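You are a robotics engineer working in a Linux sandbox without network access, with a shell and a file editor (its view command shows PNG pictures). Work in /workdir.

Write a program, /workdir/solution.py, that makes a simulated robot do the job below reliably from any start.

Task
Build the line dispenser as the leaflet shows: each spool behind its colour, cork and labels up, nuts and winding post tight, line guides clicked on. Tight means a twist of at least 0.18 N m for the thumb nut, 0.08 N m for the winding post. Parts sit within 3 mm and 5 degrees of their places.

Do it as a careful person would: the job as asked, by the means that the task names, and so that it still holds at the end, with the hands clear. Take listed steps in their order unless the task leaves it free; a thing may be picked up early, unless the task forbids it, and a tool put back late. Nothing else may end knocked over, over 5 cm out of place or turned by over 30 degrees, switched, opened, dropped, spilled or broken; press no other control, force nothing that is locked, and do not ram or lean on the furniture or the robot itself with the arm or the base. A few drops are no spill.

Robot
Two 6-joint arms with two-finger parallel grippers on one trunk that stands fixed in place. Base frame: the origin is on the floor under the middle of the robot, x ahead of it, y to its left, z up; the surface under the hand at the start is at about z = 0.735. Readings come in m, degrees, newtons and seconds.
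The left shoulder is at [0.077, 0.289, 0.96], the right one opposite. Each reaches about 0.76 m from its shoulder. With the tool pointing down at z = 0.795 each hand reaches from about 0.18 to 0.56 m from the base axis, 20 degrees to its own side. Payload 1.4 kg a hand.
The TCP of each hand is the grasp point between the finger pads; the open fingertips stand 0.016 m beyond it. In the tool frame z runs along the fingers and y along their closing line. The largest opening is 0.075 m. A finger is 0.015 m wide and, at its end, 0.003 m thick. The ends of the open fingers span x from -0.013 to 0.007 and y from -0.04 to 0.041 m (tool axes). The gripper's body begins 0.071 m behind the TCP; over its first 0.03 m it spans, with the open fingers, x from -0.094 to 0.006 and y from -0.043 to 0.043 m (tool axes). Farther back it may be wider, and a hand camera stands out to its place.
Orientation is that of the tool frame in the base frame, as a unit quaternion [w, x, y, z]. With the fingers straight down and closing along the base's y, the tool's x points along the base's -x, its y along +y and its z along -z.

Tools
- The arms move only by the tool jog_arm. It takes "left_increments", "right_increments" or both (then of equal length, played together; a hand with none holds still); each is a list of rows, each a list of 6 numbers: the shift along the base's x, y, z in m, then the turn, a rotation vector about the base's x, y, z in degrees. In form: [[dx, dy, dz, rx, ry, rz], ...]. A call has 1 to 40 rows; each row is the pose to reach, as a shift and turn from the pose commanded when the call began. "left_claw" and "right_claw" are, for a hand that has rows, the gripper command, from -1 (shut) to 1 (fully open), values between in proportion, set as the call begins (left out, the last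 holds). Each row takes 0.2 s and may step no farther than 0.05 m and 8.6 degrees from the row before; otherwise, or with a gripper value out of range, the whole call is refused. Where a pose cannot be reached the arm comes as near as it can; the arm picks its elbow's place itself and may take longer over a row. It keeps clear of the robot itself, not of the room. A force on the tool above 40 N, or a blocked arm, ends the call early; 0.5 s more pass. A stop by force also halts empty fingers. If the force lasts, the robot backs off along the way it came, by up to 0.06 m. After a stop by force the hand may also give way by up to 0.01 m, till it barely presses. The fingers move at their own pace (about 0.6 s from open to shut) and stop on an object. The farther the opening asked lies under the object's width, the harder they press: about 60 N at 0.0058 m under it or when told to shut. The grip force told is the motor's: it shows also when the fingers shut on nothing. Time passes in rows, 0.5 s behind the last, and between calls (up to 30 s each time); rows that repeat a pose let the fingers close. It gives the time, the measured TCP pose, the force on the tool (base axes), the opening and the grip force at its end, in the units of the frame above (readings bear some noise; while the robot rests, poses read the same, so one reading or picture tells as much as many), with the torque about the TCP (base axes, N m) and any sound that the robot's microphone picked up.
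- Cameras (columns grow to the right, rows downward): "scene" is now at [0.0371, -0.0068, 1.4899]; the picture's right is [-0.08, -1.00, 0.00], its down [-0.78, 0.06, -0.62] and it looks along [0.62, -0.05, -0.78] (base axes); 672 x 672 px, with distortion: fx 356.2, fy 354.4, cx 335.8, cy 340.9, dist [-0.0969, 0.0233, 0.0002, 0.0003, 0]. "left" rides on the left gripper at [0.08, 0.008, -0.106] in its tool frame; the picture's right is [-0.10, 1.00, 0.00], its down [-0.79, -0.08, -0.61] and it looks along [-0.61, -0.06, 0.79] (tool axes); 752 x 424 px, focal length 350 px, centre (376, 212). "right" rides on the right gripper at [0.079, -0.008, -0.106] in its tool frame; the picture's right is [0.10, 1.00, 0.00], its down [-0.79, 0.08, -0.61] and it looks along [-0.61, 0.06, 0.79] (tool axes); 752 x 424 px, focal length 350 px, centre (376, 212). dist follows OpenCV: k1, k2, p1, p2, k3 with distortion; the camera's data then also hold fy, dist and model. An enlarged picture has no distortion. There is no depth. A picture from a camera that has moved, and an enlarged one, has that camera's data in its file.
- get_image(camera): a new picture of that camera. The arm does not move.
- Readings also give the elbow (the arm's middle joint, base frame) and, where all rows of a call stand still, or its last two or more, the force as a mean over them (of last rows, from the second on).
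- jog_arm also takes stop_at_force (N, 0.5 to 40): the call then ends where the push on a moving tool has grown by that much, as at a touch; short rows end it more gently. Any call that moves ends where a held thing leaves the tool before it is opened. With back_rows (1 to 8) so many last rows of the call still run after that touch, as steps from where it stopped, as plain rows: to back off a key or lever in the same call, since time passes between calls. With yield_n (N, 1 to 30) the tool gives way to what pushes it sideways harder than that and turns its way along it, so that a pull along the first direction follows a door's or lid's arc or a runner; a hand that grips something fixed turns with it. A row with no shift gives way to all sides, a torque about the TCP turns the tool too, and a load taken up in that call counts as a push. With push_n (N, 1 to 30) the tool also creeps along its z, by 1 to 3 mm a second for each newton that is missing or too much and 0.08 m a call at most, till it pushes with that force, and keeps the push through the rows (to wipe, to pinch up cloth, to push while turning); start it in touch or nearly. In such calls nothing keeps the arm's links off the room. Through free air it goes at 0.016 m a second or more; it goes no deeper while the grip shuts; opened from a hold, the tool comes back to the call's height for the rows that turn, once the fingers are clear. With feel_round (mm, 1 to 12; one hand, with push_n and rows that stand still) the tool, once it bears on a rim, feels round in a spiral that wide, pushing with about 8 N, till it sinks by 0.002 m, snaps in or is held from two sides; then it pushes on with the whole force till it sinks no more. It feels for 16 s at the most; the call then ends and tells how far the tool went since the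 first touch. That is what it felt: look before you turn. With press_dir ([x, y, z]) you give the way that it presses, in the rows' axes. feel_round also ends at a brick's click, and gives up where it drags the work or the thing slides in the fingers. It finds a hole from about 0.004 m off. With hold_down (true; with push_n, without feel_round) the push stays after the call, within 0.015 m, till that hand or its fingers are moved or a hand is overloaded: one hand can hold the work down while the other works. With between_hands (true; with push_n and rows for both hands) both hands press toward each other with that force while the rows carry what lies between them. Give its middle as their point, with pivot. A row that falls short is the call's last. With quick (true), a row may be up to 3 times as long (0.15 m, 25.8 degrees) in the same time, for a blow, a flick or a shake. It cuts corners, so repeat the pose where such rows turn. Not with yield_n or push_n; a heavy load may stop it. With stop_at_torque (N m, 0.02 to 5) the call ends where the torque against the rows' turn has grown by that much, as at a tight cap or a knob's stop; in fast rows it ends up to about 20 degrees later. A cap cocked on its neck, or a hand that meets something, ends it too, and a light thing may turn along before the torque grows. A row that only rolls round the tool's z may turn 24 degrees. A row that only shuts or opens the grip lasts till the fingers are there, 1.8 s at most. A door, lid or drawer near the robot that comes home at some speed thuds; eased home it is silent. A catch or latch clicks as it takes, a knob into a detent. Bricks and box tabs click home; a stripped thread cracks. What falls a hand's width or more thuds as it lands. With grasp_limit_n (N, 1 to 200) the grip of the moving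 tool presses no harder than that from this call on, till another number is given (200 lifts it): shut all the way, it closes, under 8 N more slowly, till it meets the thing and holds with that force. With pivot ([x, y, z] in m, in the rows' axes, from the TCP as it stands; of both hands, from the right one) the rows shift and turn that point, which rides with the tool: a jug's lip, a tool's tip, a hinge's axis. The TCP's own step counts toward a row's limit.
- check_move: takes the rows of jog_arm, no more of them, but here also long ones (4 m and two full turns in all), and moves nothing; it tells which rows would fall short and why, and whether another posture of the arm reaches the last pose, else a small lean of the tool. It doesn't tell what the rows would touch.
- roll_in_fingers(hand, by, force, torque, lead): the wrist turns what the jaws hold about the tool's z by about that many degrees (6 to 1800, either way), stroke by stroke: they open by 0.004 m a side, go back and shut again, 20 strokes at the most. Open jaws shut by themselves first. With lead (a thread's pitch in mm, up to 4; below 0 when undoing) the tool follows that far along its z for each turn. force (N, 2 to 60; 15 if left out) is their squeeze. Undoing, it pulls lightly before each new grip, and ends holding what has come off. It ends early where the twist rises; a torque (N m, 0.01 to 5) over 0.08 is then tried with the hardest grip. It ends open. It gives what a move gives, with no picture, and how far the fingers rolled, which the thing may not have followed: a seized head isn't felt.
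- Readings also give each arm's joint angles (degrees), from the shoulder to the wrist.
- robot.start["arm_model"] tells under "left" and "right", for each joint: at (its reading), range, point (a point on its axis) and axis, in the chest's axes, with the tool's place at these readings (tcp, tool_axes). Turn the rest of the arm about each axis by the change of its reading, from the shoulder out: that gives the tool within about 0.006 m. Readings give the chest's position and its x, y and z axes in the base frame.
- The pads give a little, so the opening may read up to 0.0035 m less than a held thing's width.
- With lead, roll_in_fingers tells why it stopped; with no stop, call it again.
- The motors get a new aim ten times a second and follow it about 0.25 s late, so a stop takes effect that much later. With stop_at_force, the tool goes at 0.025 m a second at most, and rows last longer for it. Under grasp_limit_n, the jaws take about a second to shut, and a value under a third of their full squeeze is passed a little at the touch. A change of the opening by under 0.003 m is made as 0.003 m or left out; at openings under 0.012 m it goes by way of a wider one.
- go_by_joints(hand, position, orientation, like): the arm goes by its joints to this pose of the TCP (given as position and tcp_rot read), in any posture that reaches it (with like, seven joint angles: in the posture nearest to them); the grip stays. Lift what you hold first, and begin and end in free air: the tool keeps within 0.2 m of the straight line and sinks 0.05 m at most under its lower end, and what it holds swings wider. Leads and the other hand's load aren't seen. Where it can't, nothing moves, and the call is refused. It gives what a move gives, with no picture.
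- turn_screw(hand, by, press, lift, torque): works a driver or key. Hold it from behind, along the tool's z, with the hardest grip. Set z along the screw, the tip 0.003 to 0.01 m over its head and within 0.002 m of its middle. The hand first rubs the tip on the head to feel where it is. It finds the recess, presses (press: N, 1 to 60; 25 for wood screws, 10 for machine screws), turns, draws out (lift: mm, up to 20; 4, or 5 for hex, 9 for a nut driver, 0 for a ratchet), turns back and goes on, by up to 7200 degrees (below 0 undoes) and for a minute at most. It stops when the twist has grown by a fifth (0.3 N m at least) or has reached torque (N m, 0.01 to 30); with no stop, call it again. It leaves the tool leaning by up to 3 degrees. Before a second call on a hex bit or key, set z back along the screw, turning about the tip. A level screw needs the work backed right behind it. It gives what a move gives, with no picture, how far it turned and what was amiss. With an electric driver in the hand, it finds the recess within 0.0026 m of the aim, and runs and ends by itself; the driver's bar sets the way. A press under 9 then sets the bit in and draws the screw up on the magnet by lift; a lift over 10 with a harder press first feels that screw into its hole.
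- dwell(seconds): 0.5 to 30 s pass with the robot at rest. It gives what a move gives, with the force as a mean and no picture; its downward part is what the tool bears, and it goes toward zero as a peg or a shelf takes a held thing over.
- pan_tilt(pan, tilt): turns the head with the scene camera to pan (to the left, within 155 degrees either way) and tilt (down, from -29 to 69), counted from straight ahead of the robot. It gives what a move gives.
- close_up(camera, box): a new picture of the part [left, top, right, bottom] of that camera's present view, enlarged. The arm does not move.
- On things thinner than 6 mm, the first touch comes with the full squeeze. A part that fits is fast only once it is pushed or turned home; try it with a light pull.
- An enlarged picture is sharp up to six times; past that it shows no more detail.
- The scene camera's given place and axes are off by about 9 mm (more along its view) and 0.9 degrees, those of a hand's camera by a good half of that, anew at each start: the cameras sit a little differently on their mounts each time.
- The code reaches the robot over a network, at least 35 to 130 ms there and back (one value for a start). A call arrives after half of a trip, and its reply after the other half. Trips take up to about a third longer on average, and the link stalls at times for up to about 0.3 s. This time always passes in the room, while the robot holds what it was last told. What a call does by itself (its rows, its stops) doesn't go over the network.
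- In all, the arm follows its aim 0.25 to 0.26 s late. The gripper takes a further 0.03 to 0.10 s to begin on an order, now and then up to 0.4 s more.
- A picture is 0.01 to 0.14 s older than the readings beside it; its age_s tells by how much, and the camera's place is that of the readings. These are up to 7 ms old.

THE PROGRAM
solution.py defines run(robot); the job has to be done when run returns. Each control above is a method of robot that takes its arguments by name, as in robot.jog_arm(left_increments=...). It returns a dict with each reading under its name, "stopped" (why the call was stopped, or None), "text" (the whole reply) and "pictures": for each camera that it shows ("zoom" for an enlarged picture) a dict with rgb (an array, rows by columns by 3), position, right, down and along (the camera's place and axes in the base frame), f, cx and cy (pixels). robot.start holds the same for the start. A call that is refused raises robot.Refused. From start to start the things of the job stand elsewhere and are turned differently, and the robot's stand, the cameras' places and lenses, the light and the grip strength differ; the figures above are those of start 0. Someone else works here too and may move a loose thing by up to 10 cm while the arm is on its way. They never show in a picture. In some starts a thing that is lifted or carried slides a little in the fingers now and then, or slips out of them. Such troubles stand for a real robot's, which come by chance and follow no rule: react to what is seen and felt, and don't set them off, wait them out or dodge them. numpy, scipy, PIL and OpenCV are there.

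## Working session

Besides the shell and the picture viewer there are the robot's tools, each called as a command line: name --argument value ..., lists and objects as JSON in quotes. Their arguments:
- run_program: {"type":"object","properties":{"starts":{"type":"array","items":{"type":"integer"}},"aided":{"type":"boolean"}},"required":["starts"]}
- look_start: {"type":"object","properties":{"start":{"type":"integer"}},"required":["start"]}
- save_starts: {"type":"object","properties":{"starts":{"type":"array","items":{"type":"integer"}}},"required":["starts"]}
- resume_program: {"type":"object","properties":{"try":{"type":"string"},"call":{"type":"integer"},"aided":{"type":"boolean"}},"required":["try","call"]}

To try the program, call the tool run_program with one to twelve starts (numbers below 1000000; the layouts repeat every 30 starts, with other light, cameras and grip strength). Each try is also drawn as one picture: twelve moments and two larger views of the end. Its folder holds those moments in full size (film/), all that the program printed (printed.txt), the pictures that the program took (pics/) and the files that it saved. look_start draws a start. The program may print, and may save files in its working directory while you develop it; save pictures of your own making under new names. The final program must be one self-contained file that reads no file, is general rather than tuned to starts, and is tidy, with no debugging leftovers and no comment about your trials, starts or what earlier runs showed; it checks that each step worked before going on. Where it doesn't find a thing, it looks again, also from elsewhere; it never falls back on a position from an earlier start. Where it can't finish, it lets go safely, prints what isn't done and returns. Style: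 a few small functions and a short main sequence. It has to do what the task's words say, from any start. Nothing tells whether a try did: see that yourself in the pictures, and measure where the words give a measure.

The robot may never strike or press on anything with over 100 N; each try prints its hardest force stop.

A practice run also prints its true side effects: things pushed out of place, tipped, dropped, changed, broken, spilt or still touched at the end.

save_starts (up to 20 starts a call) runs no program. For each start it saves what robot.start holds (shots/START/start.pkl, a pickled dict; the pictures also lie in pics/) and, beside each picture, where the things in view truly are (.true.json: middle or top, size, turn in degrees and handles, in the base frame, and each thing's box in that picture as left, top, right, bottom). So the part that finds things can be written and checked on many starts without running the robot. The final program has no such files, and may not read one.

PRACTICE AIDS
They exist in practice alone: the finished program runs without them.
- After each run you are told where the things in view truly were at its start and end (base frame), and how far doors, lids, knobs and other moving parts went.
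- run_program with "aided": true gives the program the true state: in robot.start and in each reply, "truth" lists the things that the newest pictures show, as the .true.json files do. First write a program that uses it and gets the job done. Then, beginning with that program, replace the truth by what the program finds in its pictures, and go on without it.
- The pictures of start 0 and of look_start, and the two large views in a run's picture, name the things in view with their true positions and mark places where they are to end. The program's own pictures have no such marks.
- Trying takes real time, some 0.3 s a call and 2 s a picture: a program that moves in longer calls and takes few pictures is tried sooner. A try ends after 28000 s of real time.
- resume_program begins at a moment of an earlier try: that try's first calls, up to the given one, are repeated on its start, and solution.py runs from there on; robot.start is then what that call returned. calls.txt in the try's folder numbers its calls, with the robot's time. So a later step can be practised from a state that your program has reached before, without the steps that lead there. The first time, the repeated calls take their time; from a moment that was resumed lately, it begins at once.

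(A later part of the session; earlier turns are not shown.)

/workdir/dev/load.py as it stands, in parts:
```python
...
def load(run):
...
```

run_program --starts '[9,0,2]' --aided true

```text
start 9: the program ran to its end; ended at 502 s after 305 calls; force stops 0; side effects: none; picture: runs/028_start9/film.png
truly, at the start (base frame, m): dispenser base middle [0.497, 0.045, 0.769], turned -88.0 degrees; brake disc middle [0.627, -0.074, 0.74], turned -98.0 degrees; suture spool middle [0.54, 0.329, 0.749], turned -106.0 degrees; brake disc middle [0.547, 0.414, 0.74], turned 177.0 degrees; suture spool middle [0.583, 0.241, 0.749], turned -64.0 degrees; brake disc middle [0.665, 0.056, 0.74], turned -173.0 degrees; suture spool middle [0.41, 0.252, 0.749], turned -52.0 degrees; thumb nut middle [0.496, -0.213, 0.747], turned 3.0 degrees; line guide middle [0.406, -0.217, 0.755], turned -79.0 degrees; thumb nut middle [0.499, -0.283, 0.747], turned 3.0 degrees; line guide middle [0.408, -0.269, 0.755], turned -99.0 degrees; thumb nut middle [0.502, -0.353, 0.747], turned 3.0 degrees; line guide middle [0.411, -0.321, 0.755], turned -82.0 degrees; winding post middle [0.418, -0.372, 0.77], turned 3.0 degrees; fittings tray middle [0.449, -0.29, 0.74], turned -87.0 degrees
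truly, at the end (base frame, m): dispenser base middle [0.363, -0.011, 0.769], turned -77.0 degrees; suture spool middle [0.37, 0.085, 0.771], turned -166.0 degrees; suture spool middle [0.387, 0.007, 0.771], turned -104.0 degrees; suture spool middle [0.405, -0.071, 0.771], turned 174.0 degrees; thumb nut middle [0.496, -0.213, 0.747], turned 3.0 degrees; line guide middle [0.406, -0.217, 0.755], turned -79.0 degrees; thumb nut middle [0.499, -0.283, 0.747], turned 3.0 degrees; line guide middle [0.408, -0.269, 0.755], turned -99.0 degrees; thumb nut middle [0.502, -0.353, 0.747], turned 3.0 degrees; line guide middle [0.411, -0.321, 0.755], turned -82.0 degrees; winding post middle [0.418, -0.372, 0.77], turned 3.0 degrees; fittings tray middle [0.449, -0.29, 0.74], turned -87.0 degrees
86
MOVE mount left spool brown [411. 252.] -8 tilt 0 spool brown [68. 28.] -61
spool score 0.89 like 0.86 101 [-0.74  0.47  0.32] moved [-2.36 -2.01 -2.75] [-0.2   1.28  0.2 ]
spool score 0.88 like 0.88 100 [-0.91  0.43  0.28] moved [ 0.26  1.04 -0.99] [-0.43  1.57  0.06]
  off [ 0.71 -1.31  0.96] [ 0.04 -0.22  0.09]
shut 0.0526 [-1.42 -1.43  1.93]
base 174 [365.26 -18.56] -80.87 lean [0.16 1.98] sag -3.33
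spool score 0.56 like 0.0355 93 [-0.62  0.58  0.63] moved [-0.28  0.76 -1.14] [ 1.67 -0.94  0.06]
down [408.35 251.21 733.42] T [0.409, 0.251, 0.749] tilt 1
MISS the spool is not where it was
---- mark 267
SCENE -0.59 [363.  -9.] -76.0 8 of 8 offset [  2.69 -15.56   0.  ] t=440.8 call=270 pics=93
MOVE mount left spool brown [410. 251.] -8 tilt 0 spool brown [68. 28.] -61
spool score 0.91 like 0.86 100 [-0.7   0.47  0.35] moved [-0.76 -0.49 -1.12] [ 0.66  0.42 -0.  ]
spool score 0.86 like 0.86 99 [-0.94  0.41  0.28] moved [-0.01  0.91 -1.  ] [ 0.36  0.56 -0.02]
  off [0.83 0.32 0.71] [-0.05  0.02 -0.04]
shut 0.0526 [-0.16  0.54  0.89]
base 177 [364.46 -18.05] -80.95 lean [0.13 2.  ] sag -3.05
spool score 0.69 like 0.18 89 [-0.65  0.57  0.63] moved [ 0.53  1.47 -0.6 ] [ 0.46 -0.95  0.02]
held [-0.48 -0.69 25.69] w 0.0526 T [0.407, -0.058, 0.851] tilt 1
base 161 [365.98 -19.4 ] -80.59 lean [0.45 2.26] sag -4.17
  off [-4.8   2.51 -5.56] [ 1.09  0.82 -0.45]
base 156 [365.68 -18.78] -80.6 lean [0.39 2.2 ] sag -4.02
  off [ 0.91  0.3  -5.75] [-0.    0.6   0.19]
lined (0, 0) T-est [ 0.1  -1.25 -1.26] tilt 1 yaw 71.0
  press 3 h 34.2 xy [-2.41  1.61] False
  press 1 h 7.69 xy [-1.61 -0.39] False
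base 242 [364.32 -18.86] -80.69 lean [0.31 2.02] sag -2.82
spool score 0.67 like 0.14 68 [-0.35  0.58  0.58] moved [-0.31  0.57  0.89] [-0.45  0.45  0.06]
MISS the spool is not where it was
---- mark 296
SCENE -0.59 [363.  -9.] -76.0 7 of 8 offset [  2.69 -15.56   0.  ] t=489.3 call=299 pics=103
MISS it is not to be seen
---- mark 299
SCENE -0.59 [363.  -9.] -76.0 7 of 8 offset [  2.69 -15.56   0.  ] t=489.3 call=301 pics=105
MISS it is not to be seen
---- mark 301
SCENE -0.59 [363.  -9.] -76.0 7 of 8 offset [  2.69 -15.56   0.  ] t=489.3 call=303 pics=107
MISS it is not to be seen
---- mark 303
SCENE -0.59 [363.  -9.] -76.0 7 of 8 offset [  2.69 -15.56   0.  ] t=489.3 call=305 pics=109
MISS it is not to be seen
Stopped: it is not to be seen. Not done: brown spool, blue nut, yellow nut, brown nut, blue guide, yellow guide, brown guide, post
END t=489.3 call=305 pics=109

start 0: the program ran to its end; ended at 281 s after 135 calls; force stops 0; side effects: none; picture: runs/028_start0/film.png
truly, at the start (base frame, m): dispenser base middle [0.594, 0.046, 0.769], turned -77.0 degrees; brake disc middle [0.441, 0.266, 0.74], turned 13.0 degrees; suture spool middle [0.656, 0.267, 0.749], turned -114.0 degrees; brake disc middle [0.447, -0.003, 0.74], turned -73.0 degrees; suture spool middle [0.602, 0.354, 0.749], turned -99.0 degrees; suture spool middle [0.49, 0.338, 0.749], turned -89.0 degrees; thumb nut middle [0.626, -0.243, 0.747], turned -24.0 degrees; line guide middle [0.544, -0.207, 0.755], turned -106.0 degrees; thumb nut middle [0.597, -0.307, 0.747], turned -24.0 degrees; line guide middle [0.523, -0.254, 0.755], turned -126.0 degrees; thumb nut middle [0.569, -0.371, 0.747], turned -24.0 degrees; line guide middle [0.501, -0.301, 0.755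], turned -109.0 degrees; winding post middle [0.485, -0.35, 0.77], turned -24.0 degrees; fittings tray middle [0.55, -0.291, 0.74], turned -114.0 degrees
truly, at the end (base frame, m): dispenser base middle [0.594, 0.046, 0.769], turned -77.0 degrees; brake disc middle [0.441, 0.266, 0.74], turned 13.0 degrees; suture spool middle [0.656, 0.267, 0.749], turned -114.0 degrees; brake disc middle [0.267, -0.171, 0.74], turned -119.0 degrees; suture spool middle [0.602, 0.354, 0.749], turned -99.0 degrees; brake disc middle [0.571, 0.278, 0.74], turned 177.0 degrees; suture spool middle [0.49, 0.338, 0.749], turned -89.0 degrees; thumb nut middle [0.626, -0.243, 0.747], turned -24.0 degrees; line guide middle [0.544, -0.207, 0.755], turned -106.0 degrees; thumb nut middle [0.597, -0.307, 0.747], turned -24.0 degrees; line guide middle [0.523, -0.254, 0.755], turned -126.0 degrees; thumb nut middle [0.569, -0.371, 0.747], turned -24.0 degrees; line guide middle [0.501, -0.301, 0.755], turned -109.0 degrees; winding post middle [0.485, -0.35, 0.77], turned -24.0 degrees
3.29
base 117 [596.83  49.51] -81.64 lean [-2.21 -0.5 ] sag 1.72
  off [-2.07 -3.32 -3.45] [0.49 0.57 0.23]
base 117 [596.72  49.53] -81.63 lean [-2.23 -0.41] sag 1.89
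  off [-0.68  0.35 -1.43] [ 0.1   0.6  -0.14]
MISS something is in the way beside the spindle
---- mark 82
SCENE -0.57 [594.  39.] -76.0 13 of 13 offset [ 4.34 -6.95 -0.  ] t=157.9 call=85 pics=34
MOVE haul left spindle yellow [618.27  57.42] -23 tilt 32 [-0.25 -0.07  0.  ]
base 158 [595.48  45.37] -81.47 lean [-2.46 -0.91] sag 3.2
base 109 [596.95  49.5 ] -81.63 lean [-2.26 -0.52] sag 2.03
  off [ 0.71 -4.06  2.15] [-0.05 -0.17  0.39]
base 118 [595.88  49.61] -81.62 lean [-2.24 -0.53] sag 2.01
  off [-0.    0.14 -1.  ] [ 0.2   0.19 -0.08]
MISS something is in the way beside the spindle
---- mark 95
SCENE -0.57 [594.  39.] -76.0 13 of 13 offset [ 4.34 -6.95 -0.  ] t=189.0 call=98 pics=39
MOVE haul left spindle yellow [618.27  57.42] -23 tilt 32 [-0.25 -0.07  0.  ]
base 154 [595.19  44.85] -81.52 lean [-2.5  -0.89] sag 3.4
base 115 [597.11  49.41] -81.63 lean [-2.25 -0.51] sag 1.82
  off [-1.65 -5.15 -1.05] [0.38 0.2  0.09]
base 117 [596.51  49.27] -81.64 lean [-2.25 -0.45] sag 1.81
  off [-0.67  0.61 -2.25] [ 0.41  0.45 -0.17]
MISS something is in the way beside the spindle
---- mark 108
SCENE -0.57 [594.  39.] -76.0 13 of 13 offset [ 4.34 -6.95 -0.  ] t=220.0 call=111 pics=44
MOVE haul left spindle yellow [618.27  57.42] -23 tilt 32 [-0.25 -0.07  0.  ]
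base 156 [595.74  45.34] -81.45 lean [-2.5  -0.88] sag 3.09
base 118 [597.04  49.28] -81.65 lean [-2.24 -0.52] sag 1.82
  off [-2.78 -3.9  -0.16] [0.44 0.2  0.38]
base 119 [596.67  49.42] -81.6 lean [-2.26 -0.46] sag 1.99
  off [-0.61  0.44 -1.67] [ 0.24  0.37 -0.12]
MISS something is in the way beside the spindle
---- mark 121
SCENE -0.57 [594.  39.] -76.0 13 of 13 offset [ 4.34 -6.95 -0.  ] t=250.5 call=124 pics=49
MOVE haul left spindle yellow [618.27  57.42] -23 tilt 32 [-0.25 -0.07  0.  ]
base 156 [595.61  45.51] -81.47 lean [-2.48 -0.91] sag 3.22
base 115 [596.87  49.48] -81.64 lean [-2.24 -0.48] sag 1.78
  off [-1.82 -3.31 -1.47] [0.24 0.29 0.31]
base 118 [596.08  49.55] -81.6 lean [-2.28 -0.34] sag 1.5
  off [ 0.24  0.31 -1.98] [-0.09  0.46 -0.21]
MISS something is in the way beside the spindle
Stopped: something is in the way beside the spindle. Not done: blue disc, yellow disc, brown disc, blue spool, yellow spool, brown spool, blue nut, yellow nut, brown nut, blue guide, yellow guide, brown guide, post
END t=280.5 call=135 pics=52

start 2: the program ran to its end; ended at 1290 s after 649 calls; force stops 0; side effects: none; picture: runs/028_start2/film.png
truly, at the start (base frame, m): dispenser base middle [0.465, 0.144, 0.769], turned -178.0 degrees; brake disc middle [0.554, 0.426, 0.74], turned -81.0 degrees; suture spool middle [0.576, 0.32, 0.749], turned -113.0 degrees; brake disc middle [0.686, 0.123, 0.74], turned 43.0 degrees; suture spool middle [0.656, 0.376, 0.749], turned -85.0 degrees; brake disc middle [0.409, 0.259, 0.74], turned 73.0 degrees; suture spool middle [0.473, 0.36, 0.749], turned -48.0 degrees; thumb nut middle [0.61, -0.069, 0.747], turned -25.0 degrees; line guide middle [0.529, -0.032, 0.755], turned -107.0 degrees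; thumb nut middle [0.581, -0.133, 0.747], turned -25.0 degrees; line guide middle [0.507, -0.079, 0.755], turned -127.0 degrees; thumb nut middle [0.552, -0.197, 0.747], turned -25.0 degrees; line guide middle [0.485, -0.127, 0.755], turned -110.0 degrees; winding post middle [0.469, -0.175, 0.77], turned -25.0 degrees
truly, at the end (base frame, m): dispenser base middle [0.367, 0.153, 0.769], turned 175.0 degrees; suture spool middle [0.456, 0.118, 0.771], turned -76.0 degrees; brake disc middle [0.296, 0.132, 0.752], turned 4.0 degrees; suture spool middle [0.375, 0.124, 0.771], turned -118.0 degrees; suture spool middle [0.296, 0.132, 0.771], turned -70.0 degrees; thumb nut middle [0.611, -0.069, 0.747], turned -25.0 degrees; line guide middle [0.529, -0.032, 0.755], turned -107.0 degrees; thumb nut middle [0.581, -0.133, 0.747], turned -25.0 degrees; line guide middle [0.507, -0.079, 0.755], turned -127.0 degrees; thumb nut middle [0.456, 0.117, 0.795], turned 147.0 degrees; line guide middle [0.485, -0.127, 0.755], turned -110.0 degrees; winding post middle [0.469, -0.175, 0.77], turned -25.0 degrees; tissue box middle [0.257, -0.835, 0.886], turned 176.0 degrees
-17.0
  press 3 h 46.08 xy [0.39 0.1 ] False
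base 86 [364.54 150.62] 177.43 lean [ 0.5  -0.72] sag 1.07
nut score 0.65 like 0.63 80 [-0.4   0.4   1.07] moved [0.52 0.25 0.69] [ 0.11  0.71 -0.01]
sits [-0.5  -0.28  7.69] T-est [ 0.71  0.38 -0.69] tilt 0 yaw -18.0
---- mark 395
SCENE -0.45 [363. 153.] 176.0 6 of 6 offset [-4.6   1.08  0.  ] t=669.0 call=398 pics=141
MOVE tighten left nut blue [-92.  28.] 0
base 101 [364.84 150.76] 177.65 lean [ 0.   -1.66] sag 2.3
base 198 [366.35 149.99] 177.62 lean [ 0.33 -1.94] sag 2.16
stroke 0 0 w 0.0265 rolled 184.79 stops 0 [-2.4   5.64 -1.66]
stroke 1 3 w 0.0511 rolled 184.84 stops 0 [-1.6   5.85 -6.25]
stroke 2 3 w 0.0273 rolled 185.18 stops 0 [-1.81  6.35 -4.74]
stroke 3 3 w 0.0515 rolled 184.74 stops 0 [-2.1   4.84 -6.26]
base 193 [366.16 150.65] 177.58 lean [ 0.26 -1.96] sag 1.62
stroke 4 3 w 0.0515 rolled 185.08 stops 0 [-1.6   5.04 -6.95]
stroke 5 3 w 0.0265 rolled 184.06 stops 0 [-1.12  7.25 -5.37]
stroke 6 3 w 0.0511 rolled 184.66 stops 0 [-1.21  5.34 -6.65]
stroke 7 3 w 0.053 rolled 184.7 stops 0 [-1.3   4.84 -7.65]
base 197 [366.28 150.33] 177.61 lean [ 0.28 -1.96] sag 1.79
stroke 8 3 w 0.0511 rolled 184.84 stops 0 [-1.83  5.21 -6.77]
stroke 9 3 w 0.0265 rolled 183.73 stops 0 [-2.14  6.02 -5.29]
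stroke 10 3 w 0.0269 rolled 185.79 stops 0 [-1.85  5.82 -5.04]
stroke 11 3 w 0.0265 rolled 184.19 stops 0 [-2.04  5.92 -5.28]
base 201 [366.03 150.51] 177.55 lean [ 0.28 -1.96] sag 1.75
stroke 12 3 w 0.0265 rolled 185.12 stops 0 [-1.56  5.84 -5.5 ]
stroke 13 3 w 0.0511 rolled 185.13 stops 0 [ 0.14  7.34 -7.2 ]
stroke 14 3 w 0.0515 rolled 184.83 stops 0 [-0.95  5.23 -6.71]
stroke 15 3 w 0.0511 rolled 185.02 stops 0 [-0.55  7.14 -6.8 ]
base 199 [366.3  150.39] 177.57 lean [ 0.26 -1.9 ] sag 1.75
stroke 16 3 w 0.053 rolled 184.78 stops 0 [-1.52  5.42 -8.02]
stroke 17 3 w 0.0515 rolled 184.65 stops 0 [-1.93  4.52 -7.23]
stroke 18 3 w 0.0511 rolled 184.91 stops 0 [-0.53  6.72 -6.82]
stroke 19 3 w 0.0511 rolled 184.67 stops 0 [-0.84  6.63 -6.82]
base 199 [366.21 150.56] 177.57 lean [ 0.31 -1.91] sag 1.78
stroke 20 3 w 0.0273 rolled 185.67 stops 0 [-0.06  8.66 -5.23]
stroke 21 3 w 0.0511 rolled 184.67 stops 0 [-1.93  5.05 -6.86]
stroke 22 3 w 0.0269 rolled 184.17 stops 0 [-1.85  6.05 -4.98]
stroke 23 3 w 0.053 rolled 184.91 stops 0 [-1.84  5.25 -7.76]
MISS the nut is not tight
Stopped: the nut is not tight. Not done: blue nut, yellow nut, brown nut, blue guide, yellow guide, brown guide, post
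END t=1290.4 call=649 pics=148
```

```bash
cd /workdir/runs; for d in $(ls -d 0* | tail -3); do echo == $d; grep -E "MOVE|MISS|END|Stopped|built|Error|!!" $d/printed.txt | cut -c1-170; done
```

```text
== 028_start0
MOVE get_ready left
MOVE get_ready right
MOVE shift_part right disc  [446. -14.] 77 tilt 0 to [ 268. -180.]
MOVE haul left spindle yellow [618.27  57.42] -23 tilt 32 [-0.25 -0.07  0.  ]
MISS something is in the way beside the spindle
MOVE haul left spindle yellow [618.27  57.42] -23 tilt 32 [-0.25 -0.07  0.  ]
MISS something is in the way beside the spindle
MOVE haul left spindle yellow [618.27  57.42] -23 tilt 32 [-0.25 -0.07  0.  ]
MISS something is in the way beside the spindle
MOVE haul left spindle yellow [618.27  57.42] -23 tilt 32 [-0.25 -0.07  0.  ]
MISS something is in the way beside the spindle
MOVE haul left spindle yellow [618.27  57.42] -23 tilt 32 [-0.25 -0.07  0.  ]
MISS something is in the way beside the spindle
MOVE haul left spindle yellow [618.27  57.42] -23 tilt 32 [-0.25 -0.07  0.  ]
MISS something is in the way beside the spindle
Stopped: something is in the way beside the spindle. Not done: blue disc, yellow disc, brown disc, blue spool, yellow spool, brown spool, blue nut, yellow nut, brown nut,
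END t=280.5 call=135 pics=52
== 028_start2
MOVE get_ready left
MOVE get_ready right
MOVE haul left spindle yellow [484.92 107.91] -44 tilt 0 [-0.1  0.   0. ]
  !! 49 stopped in row 2 (left hand): the arm was blocked; the commanded pose is now the measured one
MISS stopped in row 2 (left hand): the arm was blocked; the commanded pose is now the measured one
MOVE haul left spindle blue [500.82  94.65] 40 tilt 0 [-0.04  0.01  0.  ]
MOVE mount left disc  [412. 253.] -8 tilt 0 disc blue [-92.  28.] 159
MOVE mount left disc  [553. 423.] 104 tilt 0 disc yellow [-12.  28.] 175
MOVE shift_part left disc  [689. 125.] -16 tilt 42 to [484. 276.]
MOVE mount left disc  [484. 271.] -4 tilt 0 disc brown [68. 28.] 128
MOVE mount left spool blue [576. 320.] 2 tilt 10 spool blue [-92.  28.] 160
MOVE shift_part left spool yellow [655. 377.] 7 tilt 32 to [484. 276.]
MOVE mount left spool yellow [494. 277.] -23 tilt 0 spool yellow [-12.  28.] 175
MOVE mount left spool brown [473. 360.] 8 tilt 0 spool brown [68. 28.] 169
MOVE shift_part right nut  [ 561. -194.] -78 tilt 0 to [ 364. -132.]
  !! 302 right hand out of reach, approached as far as the arm can: row 13 (row 13: joint 4 at its end (1 is at the shoulder); short by 0.011 m and 1.0 degrees)
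MISS a pose is out of reach
MOVE shift_part right nut  [ 561. -194.] -78 tilt 0 to [ 364. -132.]
MISS the nut is not where it was
MOVE shift_part right nut  [ 563. -193.] -78 tilt 0 to [ 364. -132.]
MISS the nut is not where it was
MOVE shift_part right nut  [ 563. -194.] -78 tilt 0 to [ 364. -132.]
MISS the nut is not where it was
MOVE shift_part right nut  [ 574. -196.] 31 tilt 20 to [ 364. -132.]
MOVE mount left nut  [ 354. -129.] -56 tilt 15 nut blue [-92.  28.] 159
MISS something is in the way beside the nut
MOVE mount left nut  [ 354. -129.] -56 tilt 15 nut blue [-92.  28.] 159
MOVE tighten left nut blue [-92.  28.] 0
MISS the nut is not tight
Stopped: the nut is not tight. Not done: blue nut, yellow nut, brown nut, blue guide, yellow guide, brown guide, post
END t=1290.4 call=649 pics=148
== 028_start9
MOVE get_ready left
MOVE get_ready right
MOVE haul left spindle yellow [522.56  60.97] -27 tilt 20 [-0.15 -0.04  0.  ]
MOVE mount left disc  [548. 412.] 103 tilt 0 disc blue [-92.  28.] 61
MOVE shift_part right disc  [624. -71.] 22 tilt 32 to [460. 132.]
MOVE mount left disc  [469. 127.] -23 tilt 0 disc yellow [-12.  28.] 54
MOVE shift_part left disc  [663.  55.] -22 tilt 42 to [460. 132.]
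MOVE mount left disc  [466. 132.] -22 tilt 0 disc brown [68. 28.] 119
MOVE mount left spool blue [540. 326.] 43 tilt 0 spool blue [-92.  28.] 61
MOVE mount left spool yellow [582. 240.] -7 tilt 15 spool yellow [-12.  28.] 34
MOVE mount left spool brown [411. 252.] -8 tilt 0 spool brown [68. 28.] -61
MISS the spool is not where it was
MOVE mount left spool brown [410. 251.] -8 tilt 0 spool brown [68. 28.] -61
MISS the spool is not where it was
MISS it is not to be seen
MISS it is not to be seen
MISS it is not to be seen
MISS it is not to be seen
Stopped: it is not to be seen. Not done: brown spool, blue nut, yellow nut, brown nut, blue guide, yellow guide, brown guide, post
END t=489.3 call=305 pics=109
```

```bash
cd /workdir/runs; ls -ld --time-style=full-iso 028*; ls -l --time-style=full-iso 028*/printed.txt; cat 028_start9/printed.txt | sed -n 30,175p | cut -c1-190
```

```text
drwxr-xr-x 4 agent agent 4096 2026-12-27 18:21:46.415769524 +0000 028_start0
drwxr-xr-x 4 agent agent 4096 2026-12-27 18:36:06.095730917 +0000 028_start2
drwxr-xr-x 4 agent agent 4096 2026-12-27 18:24:50.175761272 +0000 028_start9
-rw-r--r-- 1 agent agent  4782 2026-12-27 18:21:38.693223889 +0000 028_start0/printed.txt
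-rw-r--r-- 1 agent agent 19231 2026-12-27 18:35:44.531694009 +0000 028_start2/printed.txt
-rw-r--r-- 1 agent agent 12655 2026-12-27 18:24:39.935761731 +0000 028_start9/printed.txt
  haul 97.76 [-98.9  -8.6   0.3] [-7.13  0.22  2.74  5.74 13.97 -2.6 ] 0.0086
  haul 102.7 [-102.6  -13.9    0.5] [-8.62  0.43  2.43  5.81 16.78 -2.88] 0.0089
  haul 135.64 [-129.6  -40.4   -1.2] [-6.26  0.7   1.59  6.24 18.3  -2.9 ] 0.0086
  haul 160.13 [-151.1  -54.8   -1.8] [-5.29 -0.1   2.02  8.4  17.03 -2.69] 0.0077
---- mark 55
SCENE -0.58 [366. -12.] -76.0 13 of 13 offset [  3.4  -17.27   0.  ] t=89.2 call=58 pics=20
MOVE mount left disc  [548. 412.] 103 tilt 0 disc blue [-92.  28.] 61
disc score 0.86 like 0.86 92 [-0.21  0.41  0.51] moved [-2.45  2.71  0.2 ] [ 0.35  0.15 -0.01]
disc score 0.77 like 0.76 80 [-0.37  0.43  0.5 ] moved [-0.14  0.96 -1.3 ] [-0.5  -0.78 -0.07]
  off [ 0.43 -0.53  1.87] [ 0.38 -0.01  0.06]
shut 0.0372 [0.94 0.47 3.03]
base 185 [356.87 -15.19] -80.91 lean [0.08 2.26] sag -2.24
disc score 0.71 like 0.47 95 [-0.83  0.45  0.54] moved [ 0.14  0.05 -0.87] [0.39 1.08 0.02]
held [-3.15  0.06 16.32] w 0.0372 T [0.371, 0.09, 0.837] tilt 2
base 187 [357.65 -15.44] -80.56 lean [0.2  2.09] sag -1.27
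  off [-1.38  1.06 -1.03] [ 0.52  0.21 -0.21]
base 220 [357.99 -15.53] -80.55 lean [0.15 2.18] sag -1.27
  off [ 1.49  0.25 -0.25] [-0.2  0.2 -0.1]
base 183 [357.95 -15.58] -80.59 lean [0.19 2.14] sag -1.05
  off [-0.55 -0.38  0.83] [-0.25 -0.31  0.18]
lined (0, 0) T-est [-0.32  0.94  0.15] tilt 1 yaw -48.0
  press 3 h 44.34 xy [-0.39  0.6 ] False
  press 1 h 0.24 xy [-0.2  0.5] False
base 183 [357.81 -15.36] -80.58 lean [-0.02  2.2 ] sag -2.77
disc score 0.68 like 0.66 90 [-0.35  0.44  0.54] moved [-0.76  0.09  0.18] [-0.33  0.04 -0.  ]
sits [-0.22 -0.73  0.18] T-est [ 0.25  1.15 -0.18] tilt 0 yaw -48.0
---- mark 83
SCENE -0.58 [363.  -9.] -76.0 12 of 12 offset [  2.1  -15.44   0.  ] t=135.1 call=86 pics=31
MOVE shift_part right disc  [624. -71.] 22 tilt 32 to [460. 132.]
disc score 0.86 like 0.84 81 [-0.35  0.45  0.52] moved [ 5.7  -3.3   3.77] [ 0.12 -0.36  0.  ]
disc score 0.8 like 0.74 92 [-0.52  0.4   0.48] moved [-1.3   2.7  -1.45] [-0.32 -0.42  0.  ]
  off [-0.56 -3.61  0.29] [-0.14  0.32 -0.12]
disc score 0.8 like 0.76 90 [-0.51  0.41  0.48] moved [ 0.43 -0.3   0.71] [-0.24 -0.43 -0.  ]
  off [-1.78  1.08 -1.23] [-0.09  0.06 -0.11]
shut 0.0362 [2.09 1.41 1.21]
down [465.05 131.32 736.96] T [0.467, 0.127, 0.74] tilt 0
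---- mark 105
SCENE -0.58 [366. -12.] -76.0 12 of 12 offset [  4.51 -15.89   0.  ] t=178.2 call=108 pics=37
MOVE mount left disc  [469. 127.] -23 tilt 0 disc yellow [-12.  28.] 54
disc score 0.87 like 0.87 92 [-0.3   0.43  0.5 ] moved [-2.4  -1.77 -0.54] [-0.56  0.25  0.  ]
disc score 0.78 like 0.7 81 [-0.59  0.44  0.53] moved [ 0.15 -1.08  0.  ] [-0.01 -0.33 -0.02]
  off [0.76 0.09 1.46] [-0.17 -0.1  -0.12]
shut 0.0374 [1.35 0.28 2.94]
base 166 [361.23 -15.78] -80.28 lean [-0.02  2.46] sag -3.69
disc score 0.72 like 0.2 97 [-1.13  0.46  0.56] moved [ 0.49 -0.17 -0.98] [0.14 0.49 0.01]
held [-3.89  0.03 16.52] w 0.0374 T [0.389, 0.014, 0.83] tilt 2
base 169 [361.19 -16.07] -80.51 lean [-0.05  2.43] sag -2.16
  off [-1.24 -0.24  2.07] [-0.18 -0.02  0.14]
base 164 [361.46 -15.85] -80.51 lean [0.1  2.29] sag -2.24
  off [-0.   -0.05 -0.35] [ 0.16 -0.3  -0.12]
lined (0, 0) T-est [0.06 0.33 0.34] tilt 1 yaw 41.0
  press 3 h 43.72 xy [-0.59  0.99] False
  press 1 h -0.58 xy [-0.28  0.09] False
base 183 [359.46 -16.88] -80.58 lean [-0.59  2.86] sag -3.71
disc score 0.43 like 0.41 89 [-0.32  0.45  0.56] moved [-0.33  1.38  0.32] [-0.79  0.98 -0.01]
sits [-1.42 -0.1   0.32] T-est [ 1.5   0.51 -0.32] tilt 0 yaw 41.0
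---- mark 131
SCENE -0.58 [366. -12.] -76.0 11 of 11 offset [  3.38 -17.31   0.  ] t=219.8 call=134 pics=47
MOVE shift_part left disc  [663.  55.] -22 tilt 42 to [460. 132.]
disc score 0.85 like 0.83 99 [-0.42  0.42  0.49] moved [ 4.1  -4.4   2.49] [ 0.98 -0.89  0.  ]
disc score 0.8 like 0.76 88 [-0.47  0.4   0.46] moved [-0.54  2.81  1.23] [ 1.39 -0.43  0.01]
  off [ 0.23 -2.35 -1.71] [-0.14  0.08 -0.06]
shut 0.0365 [ 0.08 -0.85  1.15]
down [462.81 131.19 732.85] T [0.463, 0.134, 0.74] tilt 0
---- mark 150
SCENE -0.59 [366. -12.] -76.0 11 of 11 offset [  5.16 -18.11   0.  ] t=255.3 call=153 pics=52
MOVE mount left disc  [466. 132.] -22 tilt 0 disc brown [68. 28.] 119
disc score 0.88 like 0.87 87 [-0.29  0.43  0.5 ] moved [-3.99 -0.34 -4.38] [-0.07  0.53  0.  ]
disc score 0.78 like 0.7 83 [-0.59  0.44  0.53] moved [ 0.14 -0.43 -0.27] [-0.46 -0.01 -0.01]
  off [ 0.04  1.71 -2.28] [-0.    0.06 -0.02]
shut 0.0362 [-0.95  0.95  0.18]
base 180 [362.62 -15.97] -80.19 lean [-0.14  2.19] sag -3.06
disc score 0.63 like 0.48 92 [-0.66  0.47  0.55] moved [ 2.18  0.42 -0.52] [-1.28  0.54 -0.04]
held [-2.95 -1.13 18.89] w 0.0362 T [0.416, -0.064, 0.844] tilt 3
base 188 [363.94 -15.5 ] -80.54 lean [0.2  2.02] sag -2.37
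  off [-2.14  0.24 -1.25] [ 0.48 -0.29  0.26]
base 186 [364.08 -15.27] -80.58 lean [0.1  2.09] sag -2.42
  off [ 2.08 -0.67  1.79] [-0.17 -0.14  0.16]
base 188 [364.28 -15.2 ] -80.56 lean [0.09 2.08] sag -2.36
  off [-0.14 -1.15  1.97] [-0.22 -0.02 -0.21]
base 188 [363.88 -15.2 ] -80.57 lean [0.12 2.02] sag -2.16
  off [ 0.26  0.36 -1.06] [ 0.2   0.06 -0.06]
lined (0, 0) T-est [-0.69 -0.66 -0.94] tilt 1 yaw -33.0
  press 3 h 45.22 xy [-0.4 -0. ] False
  press 1 h 0.83 xy [ 0.1 -0.8] False
base 187 [363.03 -15.92] -80.7 lean [0.02 2.04] sag -3.09
disc score 0.65 like 0.59 87 [-0.11  0.47  0.57] moved [-0.47  0.3   0.61] [0.08 0.1  0.  ]
sits [-0.37 -0.42  0.61] T-est [ 0.28 -0.16 -0.61] tilt 0 yaw -33.0
---- mark 181
SCENE -0.59 [366. -12.] -76.0 10 of 10 offset [  3.24 -18.49   0.  ] t=307.0 call=184 pics=64
MOVE mount left spool blue [540. 326.] 43 tilt 0 spool blue [-92.  28.] 61
spool score 0.89 like 0.88 90 [-0.53 -0.31 -0.46] moved [-0.69  4.69 -0.12] [-0.07 -0.55  0.07]
spool score 0.81 like 0.81 86 [-0.78 -0.32 -0.45] moved [-1.93 -0.47 -2.53] [ 0.15 -0.13 -0.03]
  off [-0.74 -0.85 -0.19] [-0.11  0.22  0.18]
shut 0.0509 [-2.48 -2.4   1.19]
base 177 [357.94 -15.32] -80.77 lean [0.1  2.43] sag -2.28
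spool score 0.46 like 0.42 47 [-1.1  -0.35 -0.44] moved [ 0.66  0.19 -6.38] [ 0.89  0.32 -0.02]
held [-0.31  0.34 31.14] w 0.0511 T [0.374, 0.088, 0.83] tilt 5
base 209 [357.71 -15.21] -80.58 lean [0.09 2.33] sag -1.44
  off [ 2.04 -1.45  2.24] [-0.36 -0.16 -0.04]
base 213 [357.56 -15.  ] -80.54 lean [0.08 2.29] sag -1.43
  off [ 0.05  0.92 -1.18] [ 0.33  0.04 -0.2 ]
lined (0, 0) T-est [-0.38  2.6  -3.82] tilt 4 yaw -89.0
  press 3 h 59.52 xy [ 0.6 -0.7] False
spool score 0.56 like 0.52 73 [-1.04 -0.33 -0.42] moved [ 1.58  1.25 -2.99] [ 2.12 -1.2  -0.  ]
held [-1.38  2.11 34.1 ] w 0.0511 T [0.374, 0.085, 0.826] tilt 4
base 211 [357.59 -15.32] -80.52 lean [-0.07  2.57] sag -1.32
  off [0.53 0.02 0.64] [-0.15  0.05 -0.05]
lined (0, 0) T-est [ 0.11  0.91 -0.64] tilt 2 yaw -89.0
  press 3 h 46.73 xy [-1.69  0.79] False
  press 1 h 10.43 xy [-0.99  0.99] False
base 211 [356.38 -16.45] -80.69 lean [-0.2   2.74] sag -2.84
spool score 0.65 like 0.65 85 [-0.68 -0.3  -0.43] moved [-0.5   0.99  0.73] [0.3  0.82 0.03]
sits [-1.05 -0.33  0.73] T-est [ 1.09  0.75 -0.73] tilt 0 yaw -89.0
---- mark 214
SCENE -0.59 [363. -12.] -76.0 9 of 9 offset [  1.93 -16.38   0.  ] t=354.3 call=217 pics=76
MOVE mount left spool yellow [582. 240.] -7 tilt 15 spool yellow [-12.  28.] 34
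spool score 0.91 like 0.88 92 [-0.48  0.3   0.9 ] moved [1.58 1.34 1.36] [0.9  0.13 0.03]
spool score 0.93 like 0.9 89 [-0.47  0.3   0.9 ] moved [-0.06  0.29 -0.23] [0.67 0.56 0.03]
  off [ 0.12 -0.09  2.08] [-0.33  0.15 -0.13]
shut 0.0509 [-0.84 -0.7   3.45]
base 142 [361.05 -17.29] -80.42 lean [-1.07  2.93] sag -5.43
spool score 0.69 like 0.59 84 [-0.93  0.31  1.34] moved [ 0.59  0.45 -0.18] [ 0.91  0.03 -0.02]
held [ 5.39  0.74 23.71] w 0.0509 T [0.383, 0.014, 0.84] tilt 2
base 140 [361.23 -17.08] -80.33 lean [-0.98  2.8 ] sag -4.46
  off [-2.41  0.9   0.86] [ 0.21 -0.17  0.17]
base 139 [361.14 -17.09] -80.37 lean [-0.98  2.83] sag -4.48
  off [-0.33  0.72  0.06] [ 0.13  0.12 -0.19]
lined (0, 0) T-est [ 0.46 -1.29 -0.05] tilt 1 yaw -27.0
  press 3 h 46.55 xy [0.1 0. ] False
  press 1 h 9.65 xy [ 0.51 -0.21] False
base 159 [361.16 -17.91] -80.47 lean [-0.97  2.81] sag -5.74
spool score 0.75 like 0.74 83 [-0.59  0.3   1.15] moved [-0.57  1.21  0.36] [0.49 0.71 0.01]
sits [-1.29 -0.37  0.36] T-est [ 1.15 -0.2  -0.36] tilt 0 yaw -27.0
---- mark 241
SCENE -0.59 [363.  -9.] -76.0 8 of 8 offset [  2.69 -15.56   0.  ] t=398.0 call=244 pics=86
MOVE mount left spool brown [411. 252.] -8 tilt 0 spool brown [68. 28.] -61
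spool score 0.89 like 0.86 101 [-0.74  0.47  0.32] moved [-2.36 -2.01 -2.75] [-0.2   1.28  0.2 ]
spool score 0.88 like 0.88 100 [-0.91  0.43  0.28] moved [ 0.26  1.04 -0.99] [-0.43  1.57  0.06]
  off [ 0.71 -1.31  0.96] [ 0.04 -0.22  0.09]
shut 0.0526 [-1.42 -1.43  1.93]
base 174 [365.26 -18.56] -80.87 lean [0.16 1.98] sag -3.33
spool score 0.56 like 0.0355 93 [-0.62  0.58  0.63] moved [-0.28  0.76 -1.14] [ 1.67 -0.94  0.06]
down [408.35 251.21 733.42] T [0.409, 0.251, 0.749] tilt 1
MISS the spool is not where it was
---- mark 267
```

View /workdir/runs/028_start2/film.png

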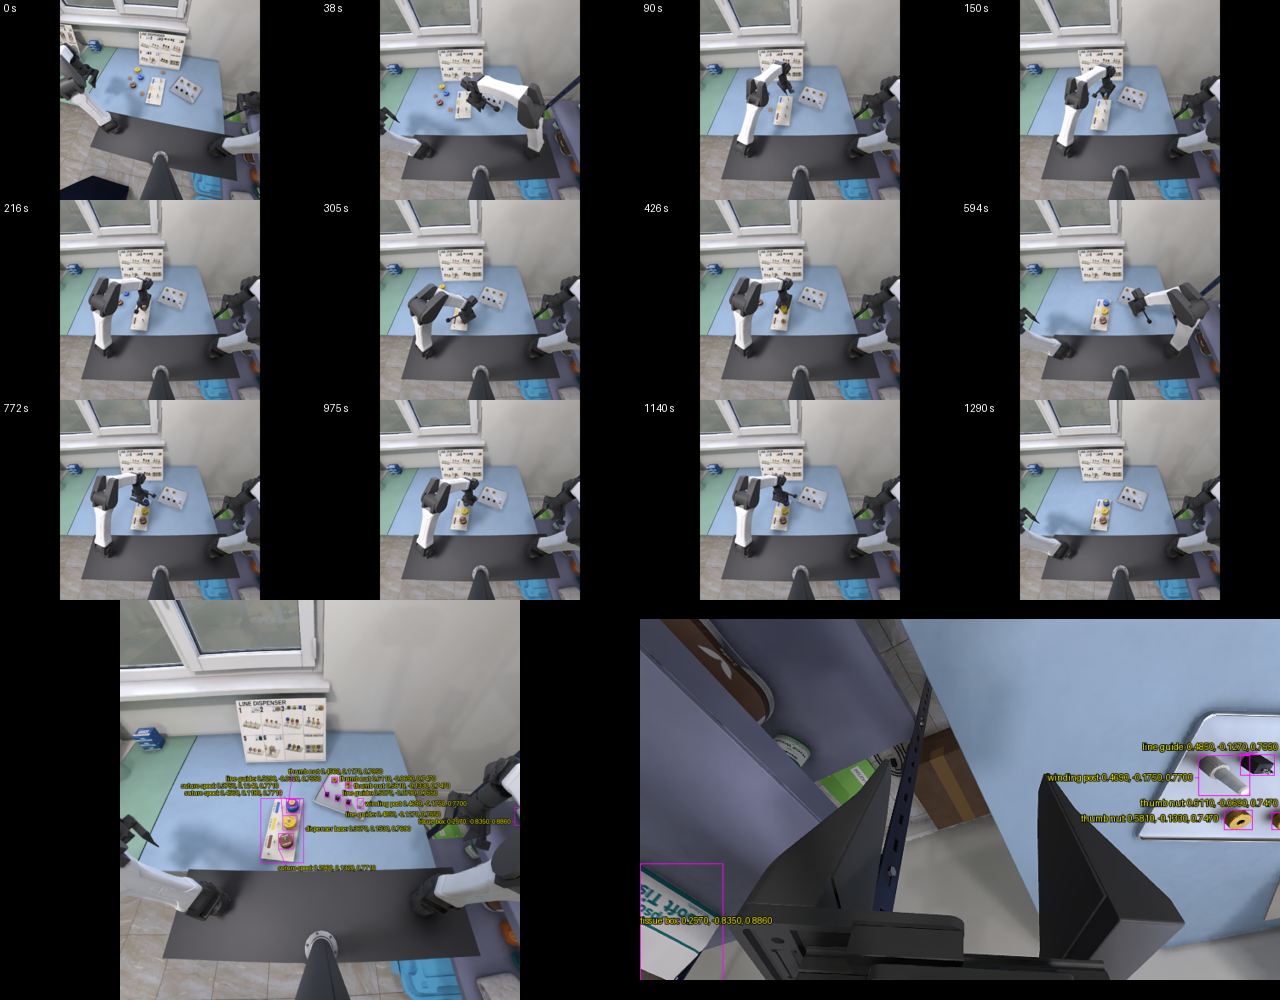

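```bash
cd /workdir/runs; grep -n "" 028_start2/printed.txt | sed -n '15,40p' | cut -c1-170; echo ...; grep -n -A75 "MOVE shift_part right nut" 028_start2/printed.txt | head -90 | cut -c1-170
```

```text
15:MOVE haul left spindle yellow [484.92 107.91] -44 tilt 0 [-0.1  0.   0. ]
16:base 157 [461.99 145.26] -175.34 lean [-0.12 -1.31] sag 1.81
17:base 166 [462.86 145.58] -175.42 lean [ 0.33 -1.17] sag 1.59
18:  off [-1.62  0.19  0.42] [ 0.44 -0.23 -0.04]
19:shut 0.0078 [ 0.1  -0.8   1.28]
20:  haul 0.0 [0. 0. 0.] [ 0.26  1.73 -0.12 -0.11  0.37  0.2 ] 0.0078
21:  haul 3.3 [-3.3 -1.  -0.3] [-0.52  0.86  1.98  1.41  0.3  -0.61] 0.0082
22:  haul 4.5 [-4.5 -1.2 -0.3] [-1.39  1.21  1.93  5.37  0.3  -1.36] 0.0082
23:  haul 5.6 [-5.6 -1.6 -0.4] [-2.01  1.43  2.05  9.23  0.9  -1.92] 0.0082
24:  haul 6.5 [-6.5 -1.4 -0.3] [-2.51  1.36  2.7  12.61  1.94 -2.56] 0.0086
25:  haul 7.2 [-7.2 -1.5 -0.4] [-2.88  1.19  3.48 15.93  3.33 -3.14] 0.0086
26:  haul 9.8 [-9.8 -0.6 -1.3] [-3.17  1.08  3.89 19.21  4.92 -3.74] 0.0086
27:  haul 13.9 [-13.9  -0.6  -1.3] [-3.4   0.78  4.57 21.94  6.5  -4.14] 0.009
28:  haul 22.6 [-22.6   0.   -1.2] [-3.58  0.72  4.74 24.15  7.8  -4.24] 0.0086
29:  haul 37.9 [-37.9   0.7  -0.6] [-3.69  0.76  4.66 25.17  8.54 -4.05] 0.0082
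30:  haul 54.5 [-54.5   1.1   0.1] [-3.86  0.6   5.03 25.37  9.11 -3.64] 0.0082
31:  !! 49 stopped in row 2 (left hand): the arm was blocked; the commanded pose is now the measured one
32:MISS stopped in row 2 (left hand): the arm was blocked; the commanded pose is now the measured one
33:---- mark 52
34:SCENE -0.45 [411. 129.] 176.0 13 of 13 offset [ 3.7  -8.06  0.  ] t=78.7 call=55 pics=20
35:MOVE haul left spindle blue [500.82  94.65] 40 tilt 0 [-0.04  0.01  0.  ]
36:base 167 [405.74 132.97] 178.68 lean [ 0.18 -2.45] sag 2.13
37:base 171 [404.99 134.16] 178.53 lean [ 0.03 -2.33] sag 1.41
38:  off [-4.22  1.85 -9.14] [-0.28  1.3   0.14]
39:base 171 [405.53 134.09] 178.57 lean [ 0.05 -2.27] sag 1.49
40:  off [-4.97  2.26 -5.85] [-0.05  1.18 -0.  ]
...
214:MOVE shift_part right nut  [ 561. -194.] -78 tilt 0 to [ 364. -132.]
215-  !! 302 right hand out of reach, approached as far as the arm can: row 13 (row 13: joint 4 at its end (1 is at the shoulder); short by 0.011 m and 1.0 degrees)
216-MISS a pose is out of reach
217----- mark 305
218-SCENE -0.45 [369. 153.] 176.0 7 of 7 offset [0.11 2.17 0.  ] t=495.6 call=308 pics=109
219:MOVE shift_part right nut  [ 561. -194.] -78 tilt 0 to [ 364. -132.]
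220-nut score 0.82 like 0.76 89 [-0.89  0.39  1.08] moved [-23.45  -5.62 -16.47] [0.23 0.24 0.01]
221-nut score 0.18 like -0.97 61 [-0.46  0.15  0.12] moved [-6.77 -8.46  0.08] [0.1  0.05 0.03]
222-MISS the nut is not where it was
223----- mark 315
224-SCENE -0.45 [369. 153.] 176.0 7 of 7 offset [0.11 2.17 0.  ] t=516.6 call=318 pics=113
225:MOVE shift_part right nut  [ 563. -193.] -78 tilt 0 to [ 364. -132.]
226-nut score 0.31 like -0.32 50 [-0.39  0.22  0.32] moved [-36.38   5.41  16.19] [-0.39  0.    0.02]
227-MISS the nut is not where it was
228----- mark 323
229-SCENE -0.45 [369. 153.] 176.0 7 of 7 offset [0.11 2.17 0.  ] t=534.0 call=326 pics=116
230:MOVE shift_part right nut  [ 563. -194.] -78 tilt 0 to [ 364. -132.]
231-nut score 0.71 like 0.67 68 [-0.84  0.39  1.02] moved [-36.62   2.82  15.21] [ 0.24  0.05 -0.02]
232-nut score 0.22 like -0.95 62 [-0.49  0.15  0.12] moved [-8.32  2.64  2.19] [-0.22 -0.51 -0.03]
233-MISS the nut is not where it was
234----- mark 333
235-SCENE -0.45 [369. 153.] 176.0 7 of 7 offset [0.11 2.17 0.  ] t=554.5 call=336 pics=120
236:MOVE shift_part right nut  [ 574. -196.] 31 tilt 20 to [ 364. -132.]
237-nut score 0.82 like 0.72 94 [0.02 0.29 0.9 ] moved [-3.32 -1.55 -8.83] [ 0.03  0.48 -0.06]
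238-nut score 0.81 like 0.6 78 [0.17 0.26 0.79] moved [-3.19  1.73  2.67] [ 0.01  0.55 -0.01]
239-  off [ 6.55 -1.86 -3.44] [ 0.23 -0.42 -1.55]
240-nut score 0.83 like 0.63 87 [0.16 0.26 0.8 ] moved [-2.13 -1.94  1.5 ] [ 0.76 -0.07  0.05]
241-  off [ 4.26  1.69 -0.96] [ 0.24 -0.07 -1.45]
242-nut score 0.84 like 0.62 89 [0.16 0.26 0.78] moved [ 0.4  -0.09  0.25] [0.85 0.04 0.07]
243-  off [-1.67  0.58 -4.31] [ 0.17  0.52 -1.39]
244-shut 0.0269 [0.64 1.48 2.45]
245-down [ 352.46 -134.47  731.03] T [0.353, -0.131, 0.743] tilt 1
246----- mark 358
247-SCENE -0.45 [363. 153.] 176.0 7 of 7 offset [-4.01  1.25  0.  ] t=597.5 call=361 pics=127
248-MOVE mount left nut  [ 354. -129.] -56 tilt 15 nut blue [-92.  28.] 159
249-nut score 0.8 like 0.72 65 [-0.82  0.4   1.14] moved [  7.11  -9.74 -15.18] [-0.66 -0.26 -0.1 ]
250-nut score 0.58 like 0.48 43 [-0.96  0.4   1.15] moved [-1.04 -1.44  0.29] [ 0.53 -0.24 -0.01]
251-  off [-2.05  0.5   3.79] [0.14 0.07 0.08]
252-MISS something is in the way beside the nut
253----- mark 369
254-SCENE -0.45 [363. 153.] 176.0 7 of 7 offset [-4.01  1.25  0.  ] t=625.7 call=372 pics=131
255-MOVE mount left nut  [ 354. -129.] -56 tilt 15 nut blue [-92.  28.] 159
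256-nut score 0.79 like 0.71 86 [-0.84  0.4   1.14] moved [ 1.37 -2.54 12.9 ] [-0.09  0.18  0.07]
257-nut score 0.76 like 0.67 80 [-0.87  0.4   1.14] moved [-2.6   2.09  2.07] [-0.52 -0.16  0.09]
258-  off [ 1.18 -3.33  2.03] [-0.28 -0.23 -0.18]
259-nut score 0.8 like 0.71 79 [-0.87  0.4   1.14] moved [0.06 0.1  0.29] [-0.62 -0.14  0.06]
260-  off [-1.39  0.79 -2.06] [ 0.17  0.2  -0.  ]
261-shut 0.0269 [ 2.67 -0.97  3.19]
262-base 93 [365.52 149.56] 177.27 lean [ 0.6  -1.27] sag 1.6
263-nut score 0.67 like 0.63 81 [-0.76  0.4   1.08] moved [0.15 0.01 0.05] [-1.83 -1.18  0.03]
264-held [-1.06  0.07 19.31] w 0.0269 T [0.448, 0.124, 0.835] tilt 2
265-base 90 [365.02 150.63] 177.45 lean [ 0.61 -1.42] sag 2.9
266-  off [ 0.33  0.61 -0.38] [ 0.14  0.14 -0.33]
267-lined (0, 0) T-est [1.44 0.83 0.4 ] tilt 1 yaw -17.0
268-  press 3 h 46.08 xy [0.39 0.1 ] False
269-base 86 [364.54 150.62] 177.43 lean [ 0.5  -0.72] sag 1.07
270-nut score 0.65 like 0.63 80 [-0.4   0.4   1.07] moved [0.52 0.25 0.69] [ 0.11  0.71 -0.01]
271-sits [-0.5  -0.28  7.69] T-est [ 0.71  0.38 -0.69] tilt 0 yaw -18.0
272----- mark 395
273-SCENE -0.45 [363. 153.] 176.0 6 of 6 offset [-4.6   1.08  0.  ] t=669.0 call=398 pics=141
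274-MOVE tighten left nut blue [-92.  28.] 0
275-base 101 [364.84 150.76] 177.65 lean [ 0.   -1.66] sag 2.3
276-base 198 [366.35 149.99] 177.62 lean [ 0.33 -1.94] sag 2.16
277-stroke 0 0 w 0.0265 rolled 184.79 stops 0 [-2.4   5.64 -1.66]
278-stroke 1 3 w 0.0511 rolled 184.84 stops 0 [-1.6   5.85 -6.25]
279-stroke 2 3 w 0.0273 rolled 185.18 stops 0 [-1.81  6.35 -4.74]
280-stroke 3 3 w 0.0515 rolled 184.74 stops 0 [-2.1   4.84 -6.26]
281-base 193 [366.16 150.65] 177.58 lean [ 0.26 -1.96] sag 1.62
282-stroke 4 3 w 0.0515 rolled 185.08 stops 0 [-1.6   5.04 -6.95]
283-stroke 5 3 w 0.0265 rolled 184.06 stops 0 [-1.12  7.25 -5.37]
284-stroke 6 3 w 0.0511 rolled 184.66 stops 0 [-1.21  5.34 -6.65]
285-stroke 7 3 w 0.053 rolled 184.7 stops 0 [-1.3   4.84 -7.65]
286-base 197 [366.28 150.33] 177.61 lean [ 0.28 -1.96] sag 1.79
287-stroke 8 3 w 0.0511 rolled 184.84 stops 0 [-1.83  5.21 -6.77]
288-stroke 9 3 w 0.0265 rolled 183.73 stops 0 [-2.14  6.02 -5.29]
289-stroke 10 3 w 0.0269 rolled 185.79 stops 0 [-1.85  5.82 -5.04]
290-stroke 11 3 w 0.0265 rolled 184.19 stops 0 [-2.04  5.92 -5.28]
291-base 201 [366.03 150.51] 177.55 lean [ 0.28 -1.96] sag 1.75
292-stroke 12 3 w 0.0265 rolled 185.12 stops 0 [-1.56  5.84 -5.5 ]
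293-stroke 13 3 w 0.0511 rolled 185.13 stops 0 [ 0.14  7.34 -7.2 ]
294-stroke 14 3 w 0.0515 rolled 184.83 stops 0 [-0.95  5.23 -6.71]
295-stroke 15 3 w 0.0511 rolled 185.02 stops 0 [-0.55  7.14 -6.8 ]
296-base 199 [366.3  150.39] 177.57 lean [ 0.26 -1.9 ] sag 1.75
297-stroke 16 3 w 0.053 rolled 184.78 stops 0 [-1.52  5.42 -8.02]
298-stroke 17 3 w 0.0515 rolled 184.65 stops 0 [-1.93  4.52 -7.23]
299-stroke 18 3 w 0.0511 rolled 184.91 stops 0 [-0.53  6.72 -6.82]
300-stroke 19 3 w 0.0511 rolled 184.67 stops 0 [-0.84  6.63 -6.82]
301-base 199 [366.21 150.56] 177.57 lean [ 0.31 -1.91] sag 1.78
302-stroke 20 3 w 0.0273 rolled 185.67 stops 0 [-0.06  8.66 -5.23]
303-stroke 21 3 w 0.0511 rolled 184.67 stops 0 [-1.93  5.05 -6.86]
```

```bash
cd /workdir/runs; grep -E "^(7[4-9]|8[0-2])[^0-9]" 028_start0/calls.txt | cut -c1-400; head -3 028_start0/calls.txt | cut -c1-300; python - <<'E'
import pickle,numpy as np
np.set_printoptions(precision=1,suppress=True,linewidth=200)
L=pickle.load(open('028_start0/log.pkl','rb'))
for n,name,kw,res,p in L['log']:
    if 73<=n<=82 and name=='jog_arm': print(n,kw,np.array(res['left_position'])*1e3,res['left_joint angles'],res['left_wrist_force'])
E
```

```text
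74 139.6 s get_image
75 142.8 s jog_arm
76 142.8 s get_image
77 145.7 s jog_arm
78 145.8 s get_image
79 148.1 s jog_arm
80 148.9 s jog_arm
81 149.9 s jog_arm
82 151.7 s jog_arm
1 1.2 s pan_tilt
2 5.2 s jog_arm
3 7.4 s jog_arm
73 {'left_claw': -0.2533333333333333} [563.1  79.  852.2] [24.3, 48.9, 0.0, 66.8, 33.9, 91.6, -0.8] [-6.1, 3.5, -0.8]
75 {} [615.7  65.9 827.6] [23.0, 68.8, 0.0, 34.7, 46.0, 88.9, -6.3] [7.8, -4.9, -0.5]
77 {} [617.   69.6 829.4] [22.5, 68.0, 0.0, 35.9, 45.2, 88.2, -6.8] [6.0, -2.4, -1.0]
79 {} [622.7  67.1 803.3] [22.5, 67.0, 0.0, 44.7, 34.8, 88.2, -6.8] [1.7, -2.0, 1.4]
80 {} [622.8  66.5 803.7] [22.6, 67.0, 0.0, 44.7, 34.7, 88.3, -6.7] [4.2, -2.0, 0.7]
81 {'left_claw': 0.28266666666666684} [622.6  66.  803.7] [22.6, 67.0, 0.0, 44.7, 34.7, 88.3, -6.7] [4.1, -1.7, 0.2]
82 {} [622.   66.1 830.4] [22.6, 67.6, 0.0, 37.0, 42.9, 88.3, -6.7] [-2.0, 0.9, -0.8]
```

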